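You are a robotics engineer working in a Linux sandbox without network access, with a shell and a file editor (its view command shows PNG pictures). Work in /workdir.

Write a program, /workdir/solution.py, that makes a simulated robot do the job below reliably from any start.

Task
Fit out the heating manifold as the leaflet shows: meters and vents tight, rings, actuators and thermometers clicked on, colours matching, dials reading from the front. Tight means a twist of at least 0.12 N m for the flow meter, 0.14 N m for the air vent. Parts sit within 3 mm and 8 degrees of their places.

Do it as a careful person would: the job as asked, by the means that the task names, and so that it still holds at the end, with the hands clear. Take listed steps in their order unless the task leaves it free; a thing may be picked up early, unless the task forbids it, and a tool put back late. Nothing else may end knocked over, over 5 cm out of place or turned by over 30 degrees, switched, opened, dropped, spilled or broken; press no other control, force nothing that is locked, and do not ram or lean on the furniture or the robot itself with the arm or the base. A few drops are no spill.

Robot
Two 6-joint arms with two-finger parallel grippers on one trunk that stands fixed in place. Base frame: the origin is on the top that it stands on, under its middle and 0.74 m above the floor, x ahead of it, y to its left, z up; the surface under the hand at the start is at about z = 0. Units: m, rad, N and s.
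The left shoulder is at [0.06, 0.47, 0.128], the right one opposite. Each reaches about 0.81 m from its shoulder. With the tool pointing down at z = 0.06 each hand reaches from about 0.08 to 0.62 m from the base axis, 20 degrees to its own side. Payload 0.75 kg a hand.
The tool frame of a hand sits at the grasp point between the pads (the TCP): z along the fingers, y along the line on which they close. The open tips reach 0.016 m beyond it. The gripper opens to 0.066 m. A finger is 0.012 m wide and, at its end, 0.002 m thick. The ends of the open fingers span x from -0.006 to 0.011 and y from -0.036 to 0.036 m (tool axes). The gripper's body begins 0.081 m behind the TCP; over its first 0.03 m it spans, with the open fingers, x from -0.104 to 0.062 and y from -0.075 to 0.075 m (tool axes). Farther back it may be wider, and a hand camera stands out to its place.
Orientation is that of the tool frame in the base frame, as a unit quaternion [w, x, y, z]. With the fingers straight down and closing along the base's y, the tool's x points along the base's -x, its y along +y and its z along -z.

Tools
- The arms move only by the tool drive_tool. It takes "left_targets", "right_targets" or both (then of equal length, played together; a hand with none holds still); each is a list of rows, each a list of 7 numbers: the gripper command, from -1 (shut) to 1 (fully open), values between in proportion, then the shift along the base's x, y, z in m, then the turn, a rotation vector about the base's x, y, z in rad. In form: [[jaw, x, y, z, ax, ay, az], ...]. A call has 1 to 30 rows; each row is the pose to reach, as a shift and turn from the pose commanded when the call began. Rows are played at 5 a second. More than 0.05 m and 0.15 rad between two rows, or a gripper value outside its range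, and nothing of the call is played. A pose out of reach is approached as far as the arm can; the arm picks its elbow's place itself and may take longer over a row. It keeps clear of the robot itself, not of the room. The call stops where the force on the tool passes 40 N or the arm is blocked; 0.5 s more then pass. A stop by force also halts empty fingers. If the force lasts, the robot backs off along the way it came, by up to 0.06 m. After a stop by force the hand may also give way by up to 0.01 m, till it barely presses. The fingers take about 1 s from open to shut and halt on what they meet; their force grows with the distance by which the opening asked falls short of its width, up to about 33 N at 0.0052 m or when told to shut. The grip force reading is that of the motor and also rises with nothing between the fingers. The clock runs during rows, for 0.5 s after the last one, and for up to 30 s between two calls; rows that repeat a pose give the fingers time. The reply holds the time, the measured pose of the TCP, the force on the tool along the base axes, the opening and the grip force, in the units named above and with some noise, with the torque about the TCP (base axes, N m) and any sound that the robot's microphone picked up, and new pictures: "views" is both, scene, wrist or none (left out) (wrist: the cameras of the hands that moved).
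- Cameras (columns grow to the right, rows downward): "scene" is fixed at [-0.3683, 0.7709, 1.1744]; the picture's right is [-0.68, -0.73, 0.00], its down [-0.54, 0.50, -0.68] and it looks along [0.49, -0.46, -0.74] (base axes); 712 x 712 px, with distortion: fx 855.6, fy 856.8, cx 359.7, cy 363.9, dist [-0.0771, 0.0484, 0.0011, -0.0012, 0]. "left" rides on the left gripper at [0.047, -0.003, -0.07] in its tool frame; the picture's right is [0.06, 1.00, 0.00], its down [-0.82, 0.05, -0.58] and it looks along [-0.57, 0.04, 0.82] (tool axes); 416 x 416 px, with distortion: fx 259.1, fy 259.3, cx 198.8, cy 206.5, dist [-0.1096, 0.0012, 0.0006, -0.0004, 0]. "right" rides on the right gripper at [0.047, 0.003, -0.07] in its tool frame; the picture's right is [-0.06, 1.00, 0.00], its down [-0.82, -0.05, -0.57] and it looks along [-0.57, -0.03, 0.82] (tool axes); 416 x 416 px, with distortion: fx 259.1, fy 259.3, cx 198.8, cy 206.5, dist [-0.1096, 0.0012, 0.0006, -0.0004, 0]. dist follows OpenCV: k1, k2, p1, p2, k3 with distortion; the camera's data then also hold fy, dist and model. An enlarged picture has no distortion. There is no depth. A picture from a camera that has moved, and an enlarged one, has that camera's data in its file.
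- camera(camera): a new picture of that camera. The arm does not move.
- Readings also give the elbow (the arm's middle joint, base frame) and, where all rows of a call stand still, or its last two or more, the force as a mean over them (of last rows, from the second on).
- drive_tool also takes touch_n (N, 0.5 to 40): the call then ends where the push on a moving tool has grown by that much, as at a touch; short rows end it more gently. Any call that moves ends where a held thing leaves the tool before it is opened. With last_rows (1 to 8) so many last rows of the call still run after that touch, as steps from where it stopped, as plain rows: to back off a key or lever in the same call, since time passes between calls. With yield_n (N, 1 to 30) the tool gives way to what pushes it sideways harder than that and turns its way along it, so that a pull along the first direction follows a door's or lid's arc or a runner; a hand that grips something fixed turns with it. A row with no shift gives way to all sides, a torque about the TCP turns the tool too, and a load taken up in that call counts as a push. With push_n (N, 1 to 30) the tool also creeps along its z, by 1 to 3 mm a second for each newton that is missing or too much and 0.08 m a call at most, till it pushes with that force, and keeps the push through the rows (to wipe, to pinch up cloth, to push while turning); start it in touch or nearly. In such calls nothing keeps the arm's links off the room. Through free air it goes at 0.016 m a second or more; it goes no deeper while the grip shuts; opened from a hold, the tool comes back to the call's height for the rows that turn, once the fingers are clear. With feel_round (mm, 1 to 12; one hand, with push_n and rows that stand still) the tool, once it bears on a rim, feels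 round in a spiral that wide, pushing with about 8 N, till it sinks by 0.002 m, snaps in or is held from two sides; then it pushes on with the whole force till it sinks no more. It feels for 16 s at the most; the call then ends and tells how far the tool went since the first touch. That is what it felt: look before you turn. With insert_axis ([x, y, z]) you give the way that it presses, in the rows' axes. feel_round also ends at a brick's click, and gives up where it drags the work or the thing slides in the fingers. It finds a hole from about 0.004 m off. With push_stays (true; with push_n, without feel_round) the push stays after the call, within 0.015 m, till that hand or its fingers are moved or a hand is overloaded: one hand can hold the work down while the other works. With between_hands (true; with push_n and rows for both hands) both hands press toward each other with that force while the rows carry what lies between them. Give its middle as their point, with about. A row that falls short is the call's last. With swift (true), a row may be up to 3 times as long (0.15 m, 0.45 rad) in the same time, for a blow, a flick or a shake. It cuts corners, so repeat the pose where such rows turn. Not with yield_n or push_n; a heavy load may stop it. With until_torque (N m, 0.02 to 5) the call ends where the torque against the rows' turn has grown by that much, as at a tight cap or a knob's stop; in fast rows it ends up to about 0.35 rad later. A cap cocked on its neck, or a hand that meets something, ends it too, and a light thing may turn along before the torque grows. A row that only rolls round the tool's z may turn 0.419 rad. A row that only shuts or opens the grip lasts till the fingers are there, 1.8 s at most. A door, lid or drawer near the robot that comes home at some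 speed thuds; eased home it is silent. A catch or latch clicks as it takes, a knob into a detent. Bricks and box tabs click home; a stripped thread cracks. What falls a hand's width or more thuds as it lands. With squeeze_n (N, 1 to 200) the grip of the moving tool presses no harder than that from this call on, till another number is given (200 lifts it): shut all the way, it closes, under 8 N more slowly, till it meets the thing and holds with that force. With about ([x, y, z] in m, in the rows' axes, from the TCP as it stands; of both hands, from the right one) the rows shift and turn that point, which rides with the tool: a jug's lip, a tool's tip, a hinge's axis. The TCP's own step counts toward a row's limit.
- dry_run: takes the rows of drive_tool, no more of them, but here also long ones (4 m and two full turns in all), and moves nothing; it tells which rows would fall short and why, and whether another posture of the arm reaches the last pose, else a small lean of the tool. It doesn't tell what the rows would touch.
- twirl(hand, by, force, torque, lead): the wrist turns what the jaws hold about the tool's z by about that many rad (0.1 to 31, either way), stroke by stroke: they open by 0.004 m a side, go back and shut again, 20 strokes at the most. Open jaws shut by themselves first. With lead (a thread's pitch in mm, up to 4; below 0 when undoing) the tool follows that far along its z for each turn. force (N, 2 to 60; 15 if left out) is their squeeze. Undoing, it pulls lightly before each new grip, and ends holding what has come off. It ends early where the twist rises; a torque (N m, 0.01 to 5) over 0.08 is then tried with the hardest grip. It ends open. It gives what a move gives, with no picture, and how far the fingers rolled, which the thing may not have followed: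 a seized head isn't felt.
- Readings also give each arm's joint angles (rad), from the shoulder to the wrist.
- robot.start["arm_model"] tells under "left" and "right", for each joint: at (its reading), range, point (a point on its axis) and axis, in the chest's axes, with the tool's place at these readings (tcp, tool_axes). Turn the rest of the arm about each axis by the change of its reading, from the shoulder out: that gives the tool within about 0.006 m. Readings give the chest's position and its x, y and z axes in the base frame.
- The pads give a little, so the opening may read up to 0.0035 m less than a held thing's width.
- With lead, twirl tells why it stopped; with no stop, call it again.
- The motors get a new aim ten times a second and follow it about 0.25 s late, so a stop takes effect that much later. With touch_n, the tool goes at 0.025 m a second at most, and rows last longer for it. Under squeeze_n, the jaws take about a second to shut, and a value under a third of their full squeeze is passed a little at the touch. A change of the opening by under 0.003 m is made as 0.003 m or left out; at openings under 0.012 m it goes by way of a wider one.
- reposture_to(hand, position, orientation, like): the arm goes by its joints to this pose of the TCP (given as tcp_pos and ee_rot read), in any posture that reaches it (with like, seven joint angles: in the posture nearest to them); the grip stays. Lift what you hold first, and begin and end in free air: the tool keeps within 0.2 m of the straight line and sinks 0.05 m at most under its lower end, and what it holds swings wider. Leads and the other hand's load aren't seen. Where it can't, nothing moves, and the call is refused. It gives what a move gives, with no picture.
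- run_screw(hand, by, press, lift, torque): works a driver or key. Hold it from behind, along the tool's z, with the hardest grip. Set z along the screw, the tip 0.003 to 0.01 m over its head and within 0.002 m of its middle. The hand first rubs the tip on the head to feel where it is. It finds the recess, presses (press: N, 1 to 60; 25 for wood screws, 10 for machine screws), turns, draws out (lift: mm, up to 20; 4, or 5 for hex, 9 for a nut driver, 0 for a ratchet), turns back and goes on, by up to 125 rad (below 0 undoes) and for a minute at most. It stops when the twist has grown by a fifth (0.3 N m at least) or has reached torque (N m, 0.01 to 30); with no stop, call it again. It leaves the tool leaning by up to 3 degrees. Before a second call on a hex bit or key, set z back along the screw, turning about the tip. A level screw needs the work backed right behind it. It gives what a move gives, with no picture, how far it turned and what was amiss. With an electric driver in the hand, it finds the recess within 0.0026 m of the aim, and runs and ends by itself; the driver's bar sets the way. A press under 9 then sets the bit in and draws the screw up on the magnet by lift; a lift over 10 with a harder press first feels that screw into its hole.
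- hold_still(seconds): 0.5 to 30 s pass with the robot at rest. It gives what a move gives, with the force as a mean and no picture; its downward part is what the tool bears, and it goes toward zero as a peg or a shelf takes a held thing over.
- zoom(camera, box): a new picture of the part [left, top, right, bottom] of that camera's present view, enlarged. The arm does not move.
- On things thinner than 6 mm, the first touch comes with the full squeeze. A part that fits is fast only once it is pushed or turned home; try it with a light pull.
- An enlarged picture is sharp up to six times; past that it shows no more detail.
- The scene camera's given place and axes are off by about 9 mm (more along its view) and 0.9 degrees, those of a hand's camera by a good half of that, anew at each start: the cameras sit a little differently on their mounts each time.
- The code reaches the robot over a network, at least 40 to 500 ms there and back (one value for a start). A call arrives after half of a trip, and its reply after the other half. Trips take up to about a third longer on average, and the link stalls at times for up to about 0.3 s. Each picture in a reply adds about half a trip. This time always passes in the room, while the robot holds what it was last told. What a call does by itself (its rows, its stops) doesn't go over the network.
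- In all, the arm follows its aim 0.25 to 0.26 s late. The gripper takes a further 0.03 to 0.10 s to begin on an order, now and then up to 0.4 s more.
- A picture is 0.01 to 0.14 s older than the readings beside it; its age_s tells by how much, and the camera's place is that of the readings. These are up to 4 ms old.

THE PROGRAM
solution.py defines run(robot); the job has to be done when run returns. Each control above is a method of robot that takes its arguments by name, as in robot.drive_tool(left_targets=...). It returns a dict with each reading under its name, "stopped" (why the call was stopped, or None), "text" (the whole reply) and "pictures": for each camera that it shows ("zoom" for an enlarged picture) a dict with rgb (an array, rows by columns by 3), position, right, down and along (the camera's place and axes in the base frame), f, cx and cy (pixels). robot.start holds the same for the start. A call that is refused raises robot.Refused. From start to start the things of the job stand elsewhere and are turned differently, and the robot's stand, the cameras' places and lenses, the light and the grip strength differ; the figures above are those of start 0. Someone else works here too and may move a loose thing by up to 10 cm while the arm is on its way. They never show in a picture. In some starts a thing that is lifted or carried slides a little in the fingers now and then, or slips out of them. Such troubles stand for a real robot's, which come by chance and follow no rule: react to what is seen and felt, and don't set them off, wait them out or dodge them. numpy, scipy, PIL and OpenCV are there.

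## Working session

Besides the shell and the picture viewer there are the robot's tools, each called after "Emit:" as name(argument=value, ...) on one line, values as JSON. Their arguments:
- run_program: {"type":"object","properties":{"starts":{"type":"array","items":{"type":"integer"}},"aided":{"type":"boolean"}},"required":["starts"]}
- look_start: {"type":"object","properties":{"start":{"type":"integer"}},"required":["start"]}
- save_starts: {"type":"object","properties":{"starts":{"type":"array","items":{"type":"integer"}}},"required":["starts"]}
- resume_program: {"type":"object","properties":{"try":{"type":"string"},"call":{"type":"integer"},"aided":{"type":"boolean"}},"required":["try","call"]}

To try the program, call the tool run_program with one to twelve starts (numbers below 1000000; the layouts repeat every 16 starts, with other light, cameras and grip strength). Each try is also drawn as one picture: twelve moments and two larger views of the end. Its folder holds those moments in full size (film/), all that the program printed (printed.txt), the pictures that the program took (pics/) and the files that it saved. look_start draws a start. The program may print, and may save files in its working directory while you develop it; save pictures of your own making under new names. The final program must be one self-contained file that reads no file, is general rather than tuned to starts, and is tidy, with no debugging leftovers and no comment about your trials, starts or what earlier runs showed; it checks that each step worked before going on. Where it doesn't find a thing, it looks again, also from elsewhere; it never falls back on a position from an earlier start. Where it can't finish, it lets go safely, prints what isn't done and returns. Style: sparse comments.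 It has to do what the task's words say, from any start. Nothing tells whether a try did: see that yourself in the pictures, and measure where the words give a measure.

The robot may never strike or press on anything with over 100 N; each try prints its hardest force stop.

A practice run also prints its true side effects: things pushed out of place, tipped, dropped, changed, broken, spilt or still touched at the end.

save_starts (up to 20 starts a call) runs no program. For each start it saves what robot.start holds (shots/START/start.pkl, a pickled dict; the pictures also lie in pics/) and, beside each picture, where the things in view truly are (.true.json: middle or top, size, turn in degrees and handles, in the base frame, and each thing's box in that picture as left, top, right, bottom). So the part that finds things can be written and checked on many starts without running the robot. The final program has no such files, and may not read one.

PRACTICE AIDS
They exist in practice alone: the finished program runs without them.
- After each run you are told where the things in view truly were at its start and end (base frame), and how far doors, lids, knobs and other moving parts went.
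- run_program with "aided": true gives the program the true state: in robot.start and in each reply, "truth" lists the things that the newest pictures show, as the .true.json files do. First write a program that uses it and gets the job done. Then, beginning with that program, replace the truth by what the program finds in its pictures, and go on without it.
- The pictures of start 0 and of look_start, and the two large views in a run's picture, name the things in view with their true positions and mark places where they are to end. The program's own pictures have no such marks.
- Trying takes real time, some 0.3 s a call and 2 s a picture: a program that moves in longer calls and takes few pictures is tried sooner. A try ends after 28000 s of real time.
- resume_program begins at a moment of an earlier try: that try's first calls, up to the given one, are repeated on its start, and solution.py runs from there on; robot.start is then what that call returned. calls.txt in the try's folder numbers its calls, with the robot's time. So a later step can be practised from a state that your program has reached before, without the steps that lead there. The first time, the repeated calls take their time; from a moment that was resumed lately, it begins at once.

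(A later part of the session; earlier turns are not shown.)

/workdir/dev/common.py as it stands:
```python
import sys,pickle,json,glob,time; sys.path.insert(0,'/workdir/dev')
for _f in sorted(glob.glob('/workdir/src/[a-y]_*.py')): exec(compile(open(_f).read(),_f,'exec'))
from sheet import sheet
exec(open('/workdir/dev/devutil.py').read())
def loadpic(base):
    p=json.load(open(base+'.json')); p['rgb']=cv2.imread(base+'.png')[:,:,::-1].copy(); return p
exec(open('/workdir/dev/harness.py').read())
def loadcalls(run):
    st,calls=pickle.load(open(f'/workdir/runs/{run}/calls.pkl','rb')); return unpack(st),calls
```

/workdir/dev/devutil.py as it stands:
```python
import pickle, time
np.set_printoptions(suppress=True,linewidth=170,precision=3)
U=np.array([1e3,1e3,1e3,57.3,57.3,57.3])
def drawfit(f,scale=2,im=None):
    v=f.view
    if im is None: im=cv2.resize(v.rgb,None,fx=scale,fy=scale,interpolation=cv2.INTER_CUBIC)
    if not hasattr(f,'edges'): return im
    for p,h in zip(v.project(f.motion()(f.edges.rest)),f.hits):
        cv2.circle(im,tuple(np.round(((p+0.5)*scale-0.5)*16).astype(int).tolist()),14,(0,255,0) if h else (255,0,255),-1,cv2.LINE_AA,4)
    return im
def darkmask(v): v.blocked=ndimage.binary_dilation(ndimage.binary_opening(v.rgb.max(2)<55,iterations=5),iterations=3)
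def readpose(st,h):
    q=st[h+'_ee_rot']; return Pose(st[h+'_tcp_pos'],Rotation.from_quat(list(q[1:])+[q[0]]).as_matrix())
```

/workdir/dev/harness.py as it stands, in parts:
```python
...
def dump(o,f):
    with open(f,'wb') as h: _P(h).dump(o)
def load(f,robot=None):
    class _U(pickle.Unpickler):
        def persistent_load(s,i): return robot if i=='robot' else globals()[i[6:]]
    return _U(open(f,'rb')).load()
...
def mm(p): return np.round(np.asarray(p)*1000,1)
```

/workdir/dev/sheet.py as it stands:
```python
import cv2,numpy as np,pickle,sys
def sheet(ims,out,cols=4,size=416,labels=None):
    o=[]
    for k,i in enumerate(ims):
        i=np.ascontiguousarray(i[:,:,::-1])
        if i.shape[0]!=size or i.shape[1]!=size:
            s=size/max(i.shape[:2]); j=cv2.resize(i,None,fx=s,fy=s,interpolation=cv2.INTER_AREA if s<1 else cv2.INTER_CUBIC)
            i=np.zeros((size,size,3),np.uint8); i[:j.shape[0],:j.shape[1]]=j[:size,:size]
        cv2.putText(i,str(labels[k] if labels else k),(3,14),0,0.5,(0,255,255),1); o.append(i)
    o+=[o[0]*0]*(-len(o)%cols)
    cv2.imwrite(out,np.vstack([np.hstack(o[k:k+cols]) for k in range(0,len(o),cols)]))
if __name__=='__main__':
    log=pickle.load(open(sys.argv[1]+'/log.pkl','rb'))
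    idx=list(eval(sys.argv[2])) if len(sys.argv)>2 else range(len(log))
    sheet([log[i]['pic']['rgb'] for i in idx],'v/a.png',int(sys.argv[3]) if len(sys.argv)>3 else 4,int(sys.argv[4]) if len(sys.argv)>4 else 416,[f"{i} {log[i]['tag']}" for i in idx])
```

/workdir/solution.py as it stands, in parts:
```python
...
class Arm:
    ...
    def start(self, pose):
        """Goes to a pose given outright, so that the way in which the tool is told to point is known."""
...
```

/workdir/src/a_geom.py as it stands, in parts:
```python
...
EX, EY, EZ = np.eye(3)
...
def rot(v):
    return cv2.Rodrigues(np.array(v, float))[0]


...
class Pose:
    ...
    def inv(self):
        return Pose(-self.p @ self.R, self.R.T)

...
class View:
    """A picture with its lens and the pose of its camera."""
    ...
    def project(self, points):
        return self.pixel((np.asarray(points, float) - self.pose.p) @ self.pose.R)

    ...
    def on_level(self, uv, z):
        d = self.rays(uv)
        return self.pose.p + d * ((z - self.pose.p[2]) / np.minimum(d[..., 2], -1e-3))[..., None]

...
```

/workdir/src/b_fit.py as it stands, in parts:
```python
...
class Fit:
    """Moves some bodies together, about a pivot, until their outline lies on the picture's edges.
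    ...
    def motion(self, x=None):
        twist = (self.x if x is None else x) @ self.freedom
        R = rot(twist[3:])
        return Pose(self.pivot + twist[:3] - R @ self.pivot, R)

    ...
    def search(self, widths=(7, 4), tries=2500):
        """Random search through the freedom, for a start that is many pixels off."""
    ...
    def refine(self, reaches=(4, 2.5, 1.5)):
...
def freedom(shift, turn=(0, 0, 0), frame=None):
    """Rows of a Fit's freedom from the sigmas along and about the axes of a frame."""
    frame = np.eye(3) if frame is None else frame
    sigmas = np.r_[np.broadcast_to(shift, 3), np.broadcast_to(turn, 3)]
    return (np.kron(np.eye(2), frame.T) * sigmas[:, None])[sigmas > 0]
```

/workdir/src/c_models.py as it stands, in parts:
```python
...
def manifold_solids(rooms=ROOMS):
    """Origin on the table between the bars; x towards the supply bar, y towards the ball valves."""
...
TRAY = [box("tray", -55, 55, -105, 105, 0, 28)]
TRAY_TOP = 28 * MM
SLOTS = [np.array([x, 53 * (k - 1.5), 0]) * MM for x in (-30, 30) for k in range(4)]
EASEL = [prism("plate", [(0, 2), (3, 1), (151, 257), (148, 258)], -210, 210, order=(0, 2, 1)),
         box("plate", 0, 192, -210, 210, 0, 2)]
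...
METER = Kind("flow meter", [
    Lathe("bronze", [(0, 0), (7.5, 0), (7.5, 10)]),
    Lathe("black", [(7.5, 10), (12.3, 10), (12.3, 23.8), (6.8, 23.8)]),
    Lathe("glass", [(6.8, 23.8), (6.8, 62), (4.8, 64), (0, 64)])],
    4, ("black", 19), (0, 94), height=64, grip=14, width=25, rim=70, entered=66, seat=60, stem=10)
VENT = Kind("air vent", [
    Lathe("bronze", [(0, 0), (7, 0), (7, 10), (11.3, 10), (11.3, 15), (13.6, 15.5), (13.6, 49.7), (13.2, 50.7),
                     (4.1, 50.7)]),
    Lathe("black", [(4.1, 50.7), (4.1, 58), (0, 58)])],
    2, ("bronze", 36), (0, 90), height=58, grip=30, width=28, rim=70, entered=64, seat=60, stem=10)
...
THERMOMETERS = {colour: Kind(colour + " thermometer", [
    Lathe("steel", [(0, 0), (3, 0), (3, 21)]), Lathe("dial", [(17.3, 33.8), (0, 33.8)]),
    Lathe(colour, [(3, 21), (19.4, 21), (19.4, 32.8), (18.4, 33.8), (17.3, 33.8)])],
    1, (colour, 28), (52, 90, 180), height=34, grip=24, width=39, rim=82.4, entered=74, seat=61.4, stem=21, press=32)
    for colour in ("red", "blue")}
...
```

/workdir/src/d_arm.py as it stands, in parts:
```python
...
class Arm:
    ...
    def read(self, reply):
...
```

View /workdir/v/a.png

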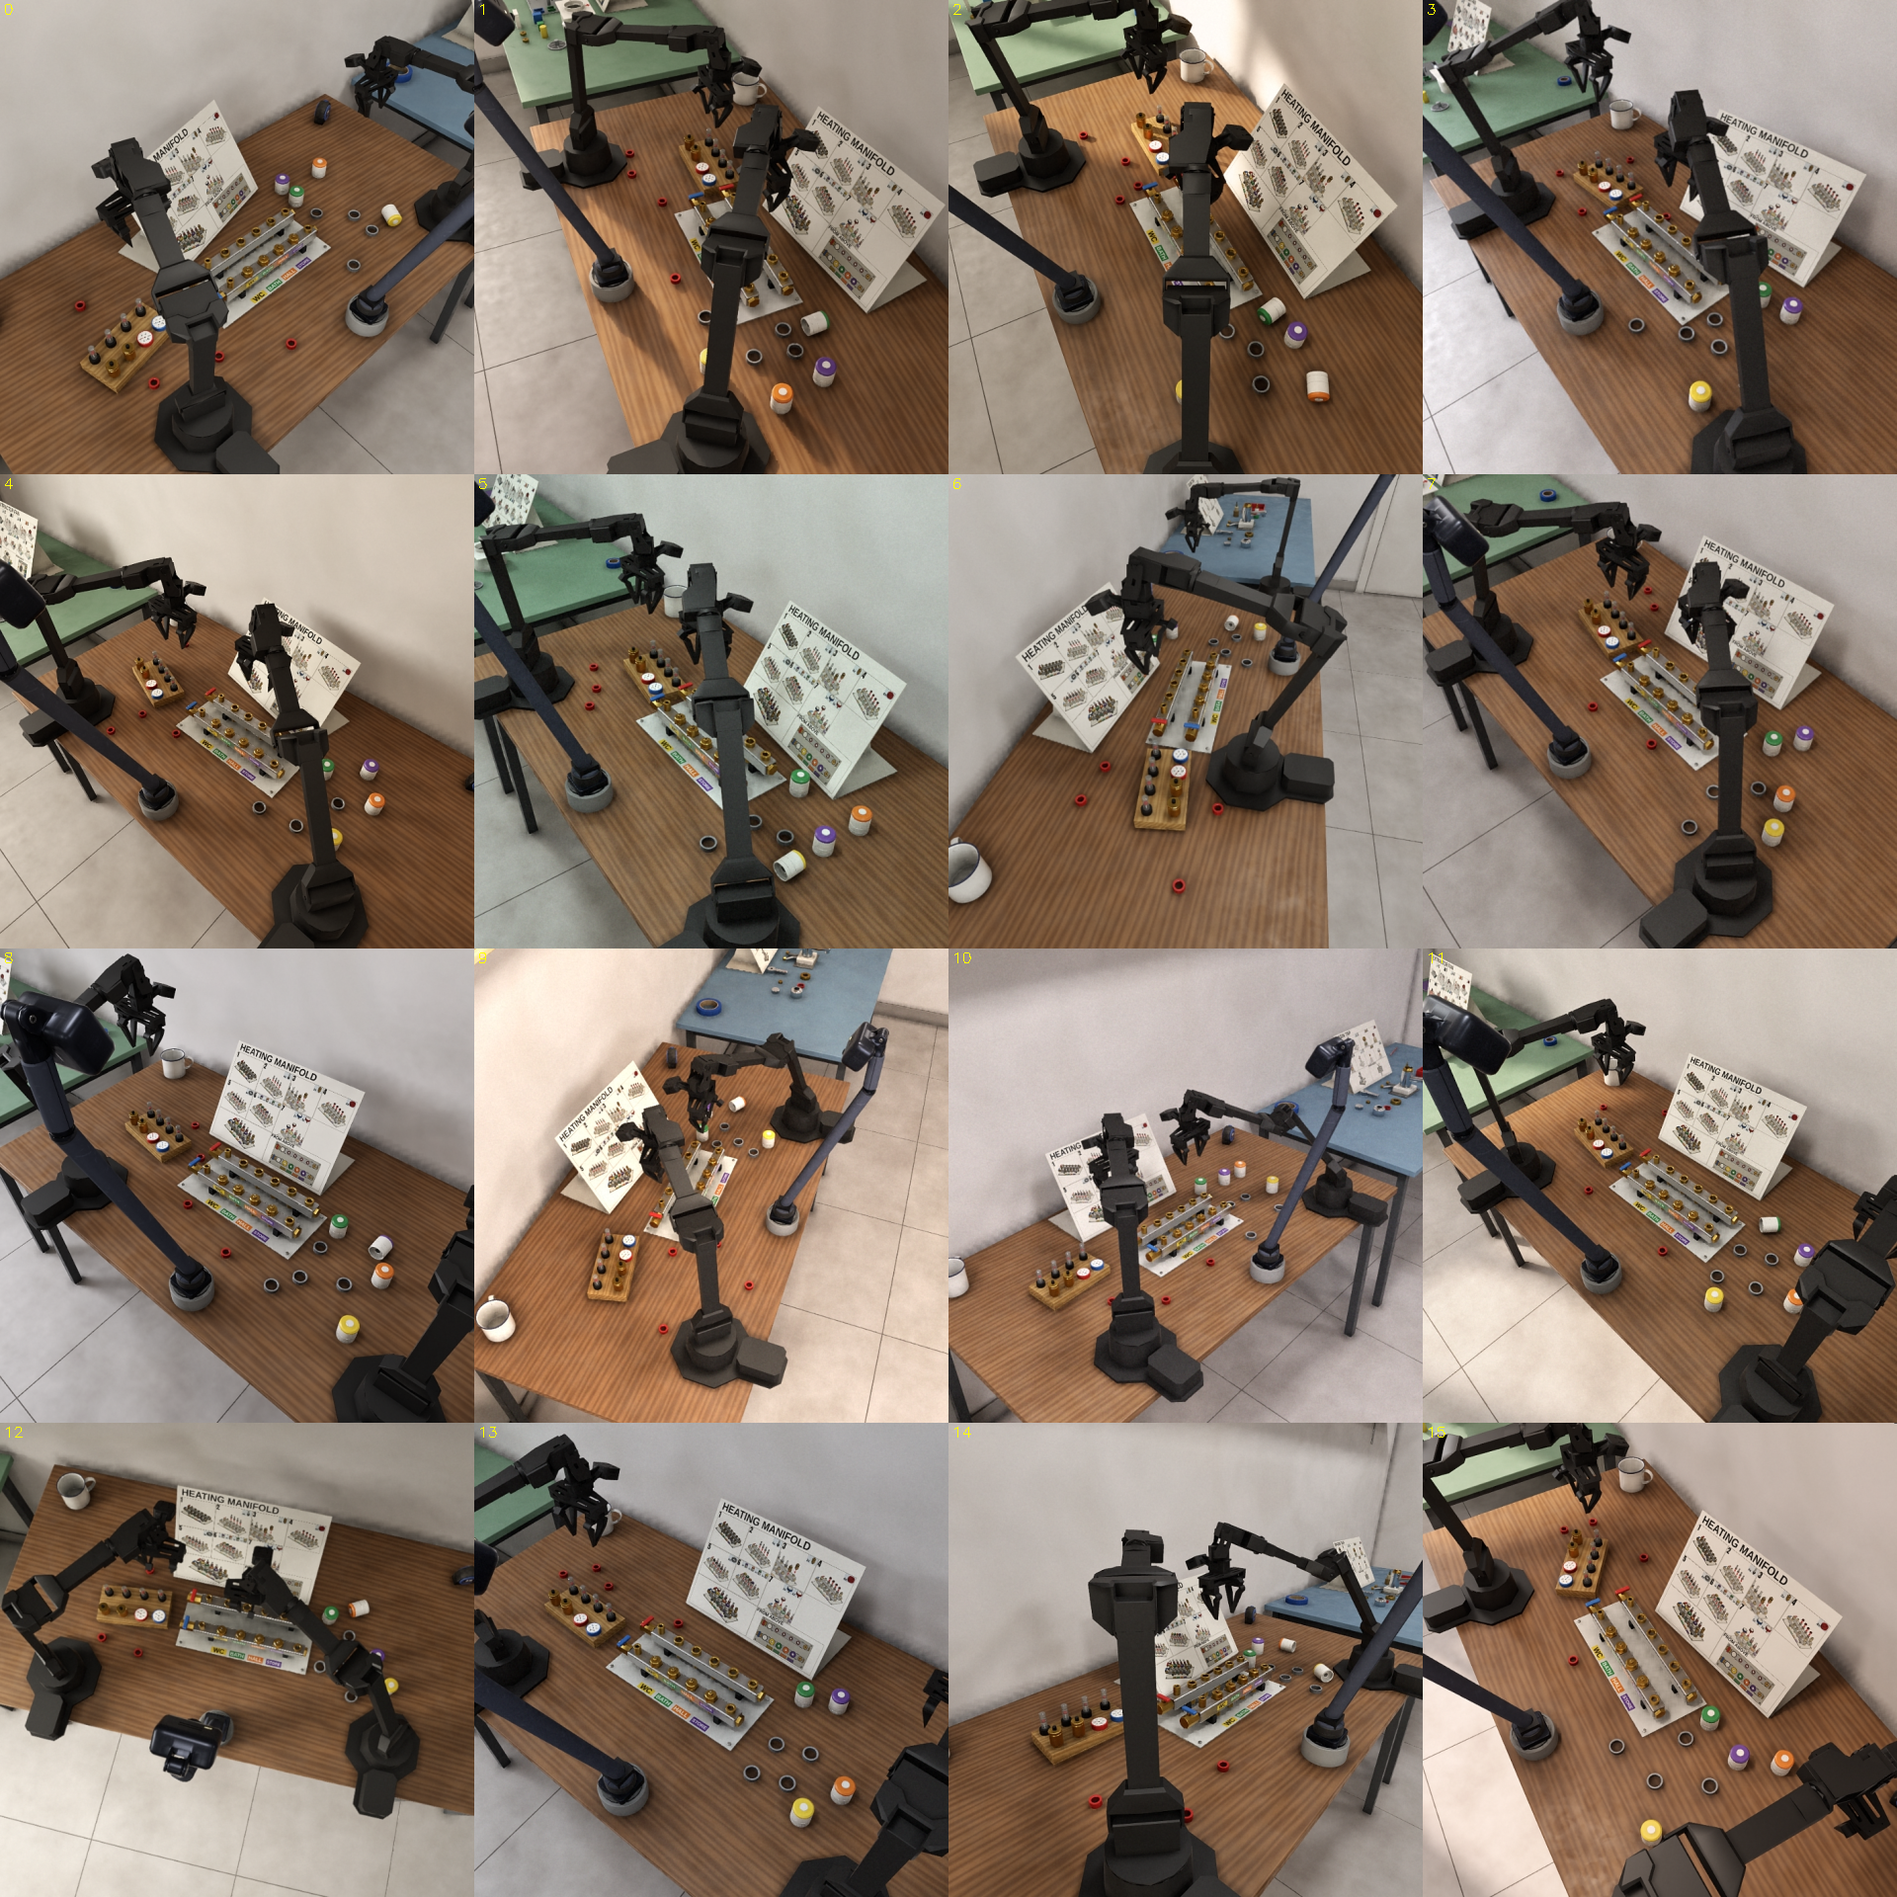

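```bash
cd /workdir; cat > dev/u1.py <<'E'
exec(open('/workdir/dev/common.py').read())
def locate(view, solids, others, starts, shift, turn, slack):
    best = None
    centre = np.mean([s.middle for s in solids], 0) * (1, 1, 0)
    for x, y, yaw in starts:
        pose = Pose([x, y, 0], rot(EZ * yaw))
        fit = Fit(view, [(solids, pose)] + others, [0], pose(centre), freedom([shift, shift, 0], [0, 0, turn]), 4)
        pose = fit.search((12, 8, 5), 3000).motion() * pose
        fit = Fit(view, [(solids, pose)] + others, [0], pose(centre), slack)
        fit.search((4,), 400).refine()
        if best is None or fit.count > best[0].count: best = fit, fit.motion() * pose
    return best
ims=[]; out={}
for k in range(16):
    t0=time.time()
    v=View(pickle.load(open(f'shots/{k}/start.pkl','rb'))['pictures']['scene']); darkmask(v)
    S=manifold_solids()
    f,pose=locate(v,S,[],[(0.3,y,0) for y in (-0.1,0.05,0.2,0.35)],0.06,0.2,freedom(0.01,[0.015,0.015,0.03]))
    man=Pose(v.on_level(v.project(pose.p),0),rot(EZ*pose.yaw)); im=drawfit(f,1); t1=time.time()
    v.pose=man*pose.inv()*v.pose
    fe,easel=locate(v,EASEL,[(S,man)],[(x,y,a) for x in (0.47,) for y in (0,0.12,0.24) for a in (-0.25,0,0.25)],0.05,0.12,freedom([.006,.006,.003],[0.005,0.005,0.02])); drawfit(fe,1,im); t2=time.time()
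    ft,tray=locate(v,TRAY,[(S,man),(EASEL,easel)],[(x,y,a) for x in (0.32,0.42) for y in (0.33,0.43,0.53) for a in (-0.35,0.35)],0.035,0.2,freedom([.004,.004,.002],[0,0,0.04])); drawfit(ft,1,im); t3=time.time()
    tr=json.load(open(f'shots/{k}/pics/000_scene.true.json'))['things']; m=[t for t in tr if t['name']=='flow meter']
    print(k,'man',f.count,round(f.share,2),mm(man.p)[:2],'easel',fe.count,round(fe.share,2),mm(easel.p)[:2],round(easel.yaw,2),'tray',ft.count,round(ft.share,2),mm(tray.p)[:2],round(np.degrees(tray.yaw)),[mm(tray.inv()(t['centre']))[:2].round().tolist() for t in m[:2]],f'{t1-t0:.1f} {t2-t1:.1f} {t3-t2:.1f}')
    ims.append(im); out[k]=(man,easel,tray)
sheet(ims,'v/a.png',4,480); dump(out,'dev/furn.pkl')
E
python dev/u1.py
```

```text
0 man 572 0.67 [330.9  47.7] easel 127 0.51 [483.2  55.5] 0.25 tray 109 0.74 [348.6 460.7] 12 [[10.0, 100.0], [10.0, 47.0]] 1.8 2.2 1.8
1 man 354 0.68 [296.6 -52.3] easel 126 0.5 [ 459.8 -111.1] 0.16 tray 48 0.45 [353.6 320.8] -2 [[47.0, 73.0], [48.0, 20.0]] 1.6 1.8 1.4
2 man 401 0.72 [315.3  29.5] easel 147 0.53 [478.2   3.5] -0.03 tray 35 0.32 [339.7 386.8] -23 [[36.0, 104.0], [57.0, 55.0]] 1.7 2.0 1.6
3 man 655 0.8 [252.4   9.2] easel 89 0.45 [430.2 -68.7] 0.12 tray 68 0.67 [298.4 358.9] 6 [[46.0, 86.0], [45.0, 33.0]] 1.6 1.9 1.7
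4 man 557 0.78 [296.  -47.8] easel 88 0.49 [449.    3.4] -0.23 tray 71 0.7 [291.4 356.5] -19 [[37.0, 95.0], [38.0, 42.0]] 1.7 1.7 1.5
5 man 575 0.63 [327.7 -34.2] easel 144 0.48 [ 468.1 -117.4] -0.12 tray 33 0.25 [294.8 368.5] -27 [[82.0, 53.0], [99.0, 2.0]] 1.7 1.9 1.6
6 man 482 0.72 [244.7 218.7] easel 121 0.53 [413.2 285.6] -0.16 tray 141 0.97 [233.7 561.9] 8 [[46.0, 75.0], [46.0, 22.0]] 1.5 2.0 1.7
7 man 610 0.8 [316.3  -9.3] easel 121 0.45 [492.7  18.5] 0.12 tray 76 0.72 [357.7 342. ] -11 [[33.0, 51.0], [32.0, -2.0]] 1.6 1.7 1.6
8 man 706 0.81 [312.8  60. ] easel 143 0.54 [440.6 148. ] 0.02 tray 82 0.73 [317.9 469.3] -8 [[34.0, 85.0], [34.0, 31.0]] 1.7 1.8 1.4
9 man 316 0.53 [321.2 -52.4] easel 120 0.55 [498.6 -74.8] -0.13 tray 57 0.45 [398.7 399.6] 15 [[24.0, 9.0], [24.0, -44.0]] 1.6 1.9 1.8
10 man 490 0.72 [271.7  51. ] easel 97 0.46 [471.5  98. ] -0.03 tray 103 0.84 [353.7 452.8] 3 [[65.0, 43.0], [66.0, -10.0]] 1.7 1.6 1.5
11 man 652 0.78 [311.   18.6] easel 134 0.56 [485.5  70.5] 0.03 tray 71 0.67 [328.7 392.4] -10 [[35.0, 78.0], [35.0, 25.0]] 1.7 1.9 1.5
12 man 556 0.83 [315.4  -8.6] easel 103 0.58 [429.1  54.6] 0.01 tray 92 0.8 [302.2 348.6] 7 [[24.0, 53.0], [24.0, 0.0]] 1.6 2.2 1.8
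13 man 755 0.83 [302.4  63.4] easel 141 0.51 [494.3  51.1] -0.04 tray 102 0.8 [292.3 443.1] -4 [[42.0, 83.0], [43.0, 30.0]] 1.8 2.2 1.7
14 man 635 0.82 [304.3 -57.7] easel 56 0.53 [ 438.  -139.9] 0.06 tray 86 0.73 [449.7 303.1] -6 [[29.0, 100.0], [29.0, 47.0]] 1.7 1.9 1.9
15 man 666 0.81 [316.9  90.2] easel 195 0.64 [460.4  12.1] 0.18 tray 69 0.57 [319.  462.4] -34 [[47.0, 55.0], [46.0, 2.0]] 1.8 1.9 1.4
```

View /workdir/v/a.png

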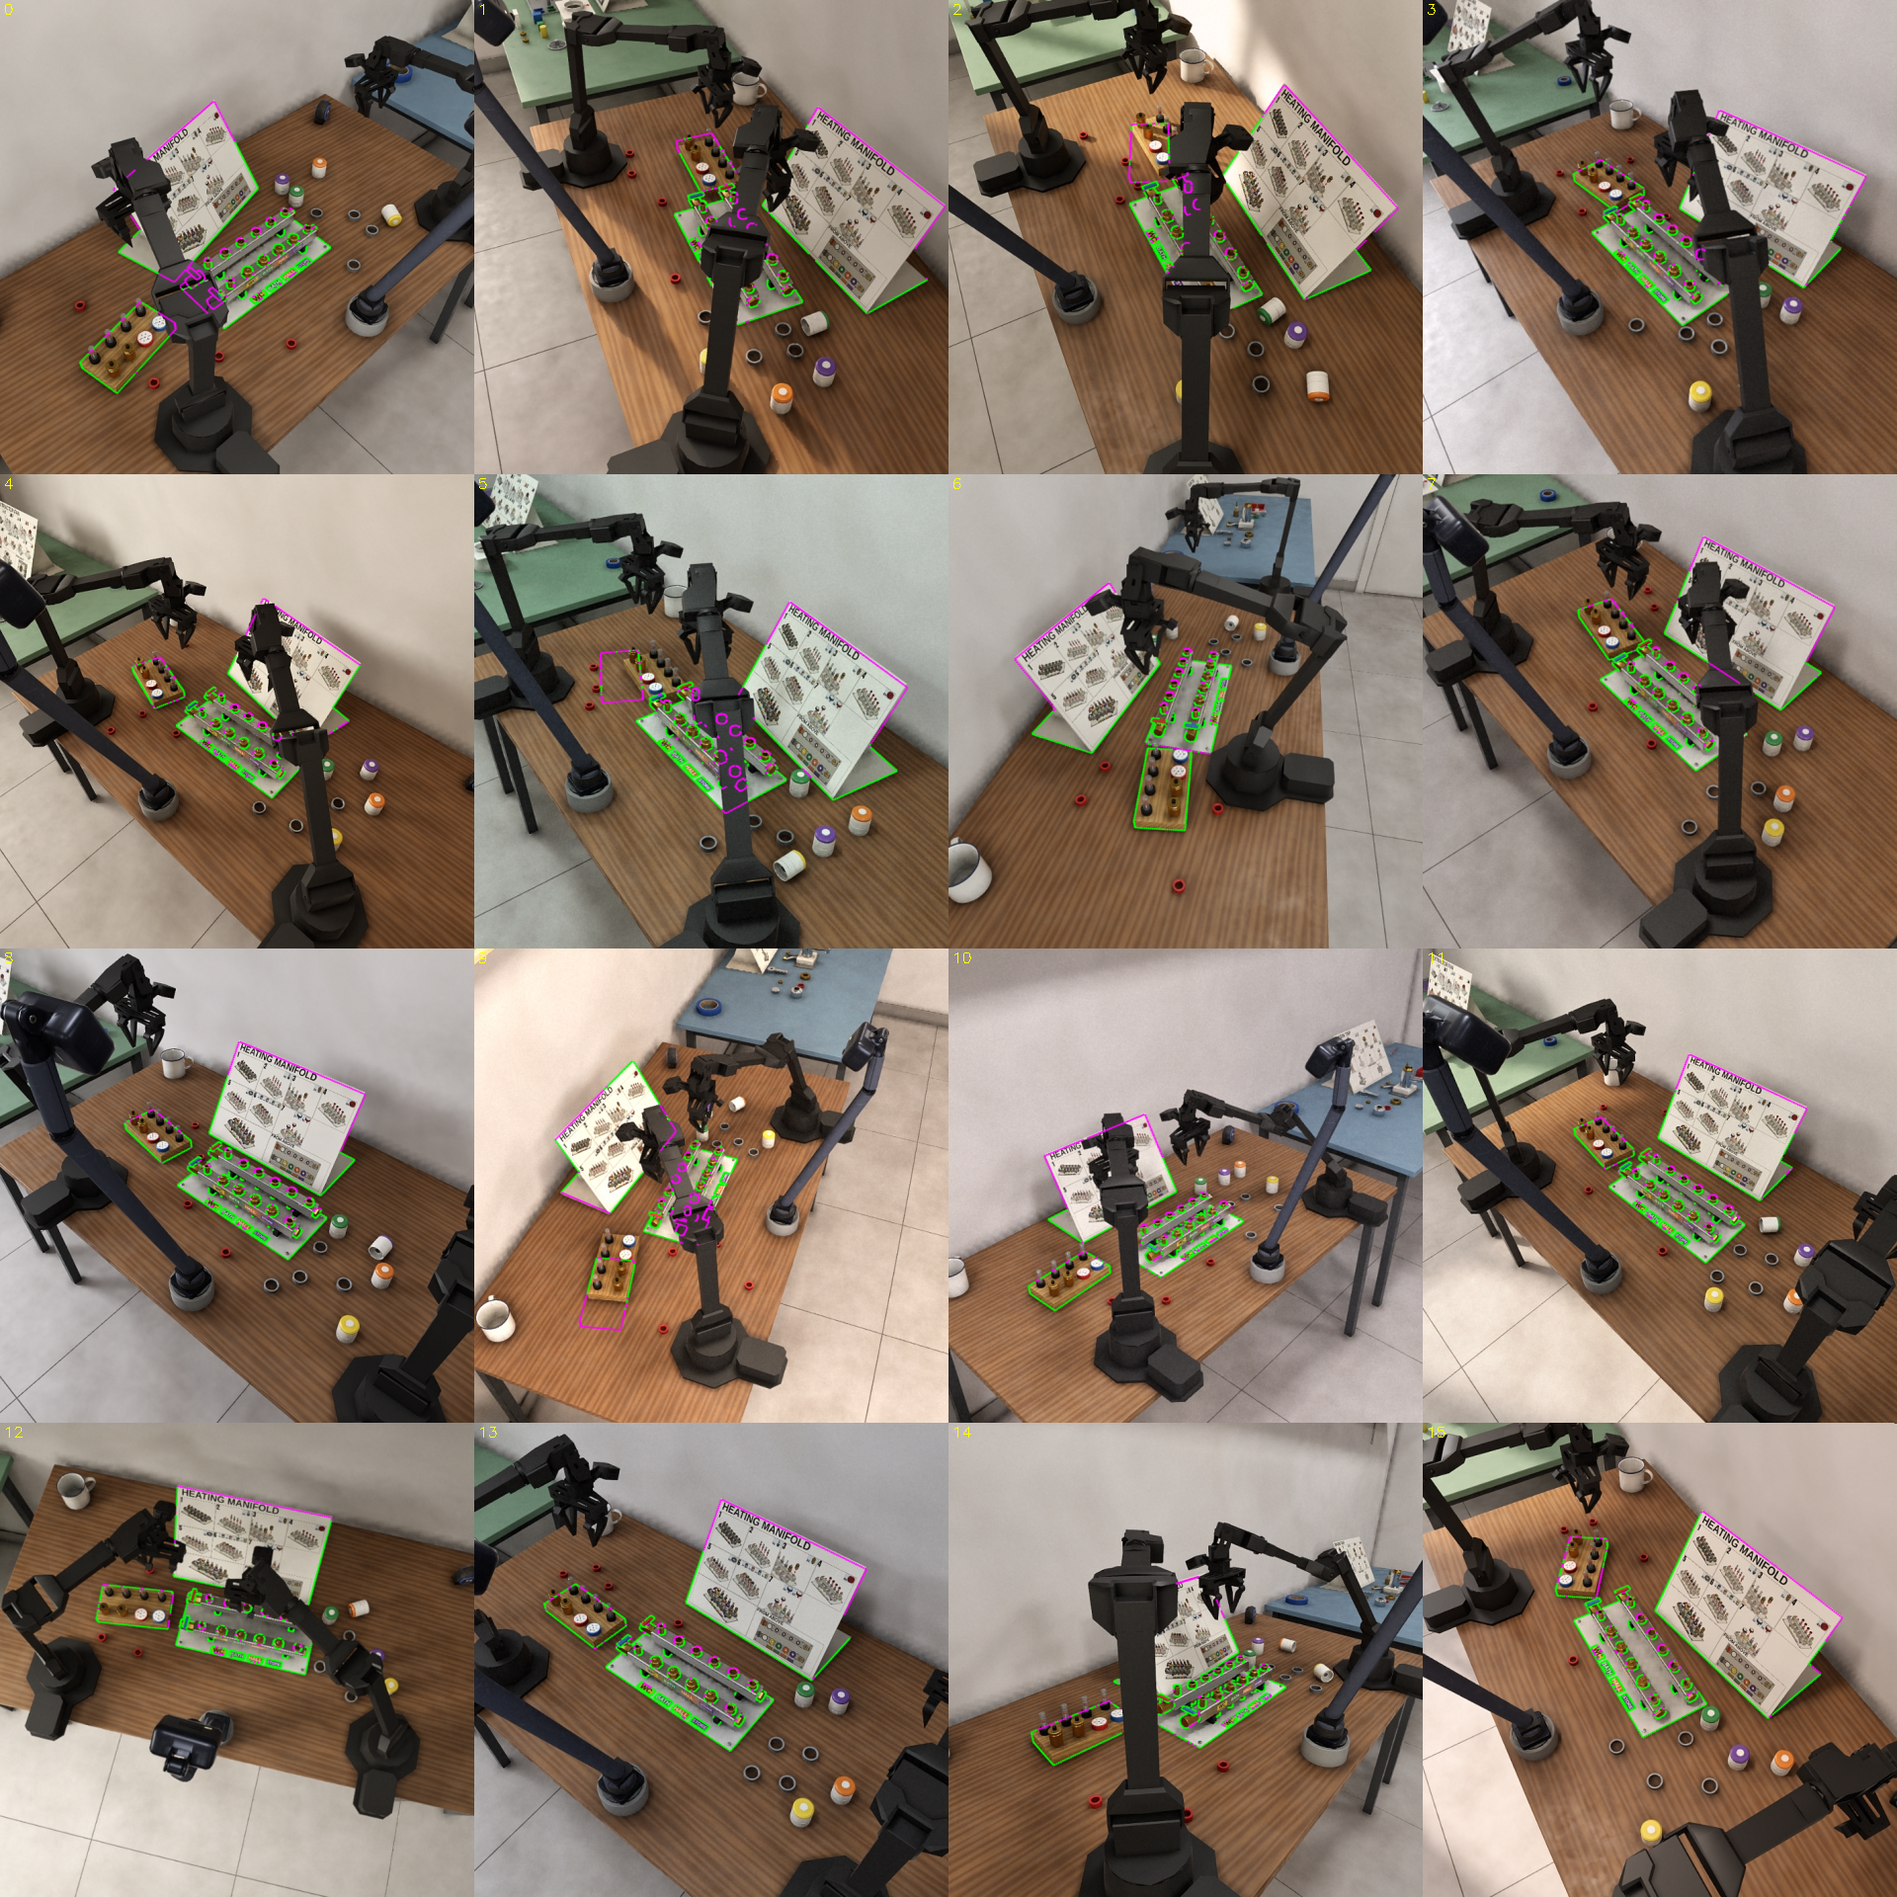

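```bash
cd /workdir; python - <<'E'
import json,glob,collections
c=collections.Counter()
for f in glob.glob('shots/*/pics/*.true.json'):
    d=json.load(open(f))
    for k in d:
        if k not in('time_s','things'): c['KEY '+k]+=1
    for t in d['things']: c[t['name']]+=1
print(c)
for k in range(16):
    T={}
    for f in glob.glob(f'shots/{k}/pics/*.true.json'):
        for t in json.load(open(f))['things']: T[(t['name'],tuple(t['centre']))]=t
    print(k,len(T),' '.join(f"{n.split()[0][:3]}({p[0]*1000:.0f},{p[1]*1000:.0f}{',L' if t['tilt']>30 else ''})" for (n,p),t in sorted(T.items()) if n.split()[0] in('lock','valve','yellow','green','orange','purple')))
E
ls runs/018_start0 | head -20
```

```text
Counter({'flow meter': 192, 'valve adapter ring': 192, 'lock collar': 189, 'yellow actuator': 48, 'green actuator': 48, 'purple actuator': 48, 'orange actuator': 45, 'air vent': 6})
0 16 gre(405,-174) loc(73,188) loc(163,338) loc(210,491) loc(506,500) ora(446,-318) pur(470,-181) val(129,-108) val(177,-246) val(250,-255) val(328,-179) yel(168,-322,L)
1 16 gre(380,-289,L) loc(142,-40) loc(159,371) loc(181,465) loc(201,228) ora(226,-427) pur(334,-406) val(166,-173) val(222,-308) val(309,-329) val(310,-270) yel(127,-296)
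2 16 gre(376,-217,L) loc(189,533) loc(196,245) loc(259,270) loc(263,373) ora(372,-404,L) pur(393,-290) val(178,-217) val(269,-210) val(276,-345) val(305,-275) yel(130,-296)
3 16 gre(353,-227) loc(188,312) loc(230,525) loc(364,141) loc(449,440) pur(372,-301) val(82,-102) val(155,-190) val(188,-259) val(229,-202) yel(76,-321)
4 16 gre(377,-279) loc(61,308) loc(173,290) loc(191,146) loc(524,462) ora(370,-438) pur(460,-374) val(167,-209) val(189,-314) val(314,-287) val(317,-361) yel(209,-406)
5 16 gre(389,-255) loc(144,296) loc(195,359) loc(237,460) ora(419,-411) pur(319,-407) val(134,-265) val(154,-333) val(245,-273) val(272,-344) yel(226,-410,L)
6 16 gre(441,-9) loc(120,589) loc(164,779) loc(413,526) loc(431,633) ora(199,-213,L) pur(402,-107) val(118,16) val(171,-133) val(195,-29) val(246,-85) yel(92,-162)
7 16 gre(402,-285) loc(141,104) loc(181,-88) loc(520,313) loc(558,390) ora(307,-412) pur(473,-324) val(99,-322) val(204,-289) val(277,-268) val(290,-348) yel(223,-454)
8 16 gre(367,-160) loc(129,12) loc(181,197) loc(339,302) loc(439,423) ora(307,-318) pur(383,-275,L) val(128,-131) val(189,-168) val(240,-258) val(292,-157) yel(139,-326)
9 16 gre(366,-276) loc(27,254) loc(162,147) loc(202,463) loc(275,220) ora(299,-470,L) pur(392,-394) val(172,-259) val(236,-290) val(303,-254) val(308,-349) yel(139,-323)
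10 16 gre(447,-210) loc(132,290) loc(151,80) loc(239,393) loc(428,162) ora(420,-401) pur(426,-318) val(143,-109) val(168,-301) val(298,-281) val(307,-205) yel(262,-390)
11 16 gre(425,-222,L) loc(160,-60) loc(162,255) loc(468,549) loc(604,357) ora(269,-396) pur(400,-344) val(201,-214) val(241,-305) val(305,-208) val(340,-286) yel(137,-253)
12 16 gre(404,-250) loc(166,275) loc(187,393) loc(429,314) loc(436,501) ora(447,-329,L) pur(307,-404) val(181,-357) val(247,-252) val(260,-312) val(360,-319) yel(230,-455)
13 16 gre(431,-171) loc(388,631) loc(431,483) loc(440,226) loc(468,572) ora(271,-360) pur(464,-245) val(197,-185) val(223,-258) val(288,-188) val(313,-260) yel(179,-318)
14 16 gre(382,-264) loc(103,343) loc(136,193) loc(250,434) loc(463,150) ora(354,-466,L) pur(422,-376) val(140,-255) val(238,-328) val(241,-256) val(316,-288) yel(161,-344,L)
15 16 gre(368,-159) loc(162,155) loc(333,613) loc(425,602) loc(488,385) ora(447,-329) pur(371,-270) val(153,-108) val(188,-221) val(286,-289) val(297,-168) yel(127,-317)
calls.pkl
calls.txt
ck_510.pkl
ck_593.pkl
film
film.png
ov.png
pics
printed.txt
solution.py
```

```bash
cd /workdir; cat > dev/u2.py <<'E'
exec(open('/workdir/dev/common.py').read())
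F=load('dev/furn.pkl')
STOCK=[THERMOMETERS['blue'],THERMOMETERS['red'],VENT,VENT]+[METER]*4
def locate(view, parts, others, starts, shift, turn, slack):
    best = None
    centre = np.mean([s.middle for s in parts[0][0]], 0) * (1, 1, 0)
    for x, y, yaw in starts:
        pose = Pose([x, y, 0], rot(EZ * yaw))
        fit = Fit(view, [(s,pose*p) for s,p in parts] + others, range(len(parts)), pose(centre), freedom([shift, shift, 0], [0, 0, turn]), 4)
        pose = fit.search((12, 8, 5), 3000).motion() * pose
        fit = Fit(view, [(s,pose*p) for s,p in parts] + others, range(len(parts)), pose(centre), slack)
        fit.search((4,), 400).refine()
        if best is None or fit.count > best[0].count: best = fit, fit.motion() * pose
    return best
ims=[]
for k in range(16):
    v=View(pickle.load(open(f'shots/{k}/start.pkl','rb'))['pictures']['scene']); darkmask(v)
    S=manifold_solids(); man,easel,_=F[k]
    f=Fit(v,[(S,man)],[0],man.p,freedom(0.01,[0.015,0.015,0.03])).search((4,),400).refine(); v.pose=f.motion().inv()*v.pose
    t2=time.time()
    parts=[(TRAY,Pose())]+[(kind.solids,Pose(s+EZ*(TRAY_TOP-kind.stem))) for kind,s in zip(STOCK,SLOTS)]
    ft,tray=locate(v,parts,[(S,man),(EASEL,easel)],[(x,y,a) for x in (0.29,0.41) for y in (0.33,0.44,0.55) for a in (-0.3,0.3)],0.04,0.2,freedom([.004,.004,.002],[0,0,0.04])); t3=time.time()
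    tr=json.load(open(f'shots/{k}/pics/000_scene.true.json'))['things']; m=[t for t in tr if t['name']=='flow meter']
    print(k,'tray',ft.count,round(ft.share,2),mm(tray.p)[:2],round(np.degrees(tray.yaw)),[mm(tray.inv()(t['centre']))[:2].round().tolist() for t in m[:2]],f'{t3-t2:.1f}')
    F[k]=(man,easel,tray)
dump(F,'dev/furn.pkl')
E
python dev/u2.py
```

```text
0 tray 551 0.91 [347.6 461.4] 12 [[10.0, 100.0], [11.0, 46.0]] 3.4
1 tray 391 0.9 [353.3 296.7] -1 [[48.0, 96.0], [48.0, 43.0]] 3.3
2 tray 272 0.63 [384.8 404.2] 0 [[29.0, 64.0], [29.0, 11.0]] 3.2
3 tray 370 0.83 [299.3 362.3] 6 [[45.0, 82.0], [44.0, 29.0]] 3.2
4 tray 305 0.81 [292.3 357.2] -18 [[37.0, 94.0], [38.0, 41.0]] 2.9
5 tray 404 0.93 [367.3 301.9] -9 [[12.0, 79.0], [13.0, 25.0]] 3.1
6 tray 539 0.92 [233.5 562.9] 8 [[46.0, 74.0], [46.0, 21.0]] 3.3
7 tray 384 0.86 [356.7 340.6] -11 [[34.0, 53.0], [33.0, -0.0]] 3.3
8 tray 388 0.87 [318.5 469.9] -8 [[34.0, 84.0], [33.0, 30.0]] 3.2
9 tray 427 0.86 [420.8 313.6] 14 [[24.0, 98.0], [24.0, 45.0]] 3.3
10 tray 442 0.92 [351.4 455. ] 3 [[68.0, 41.0], [68.0, -12.0]] 3.0
11 tray 356 0.84 [329.8 394.7] -9 [[34.0, 75.0], [34.0, 22.0]] 3.0
12 tray 415 0.85 [302.  348.2] 7 [[25.0, 53.0], [24.0, 1.0]] 3.3
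13 tray 371 0.92 [292.7 443.9] -3 [[43.0, 82.0], [43.0, 29.0]] 3.2
14 tray 473 0.93 [450.3 302.9] -6 [[28.0, 100.0], [29.0, 47.0]] 3.5
15 tray 357 0.77 [320.2 460.7] -35 [[44.0, 56.0], [44.0, 4.0]] 3.1
```

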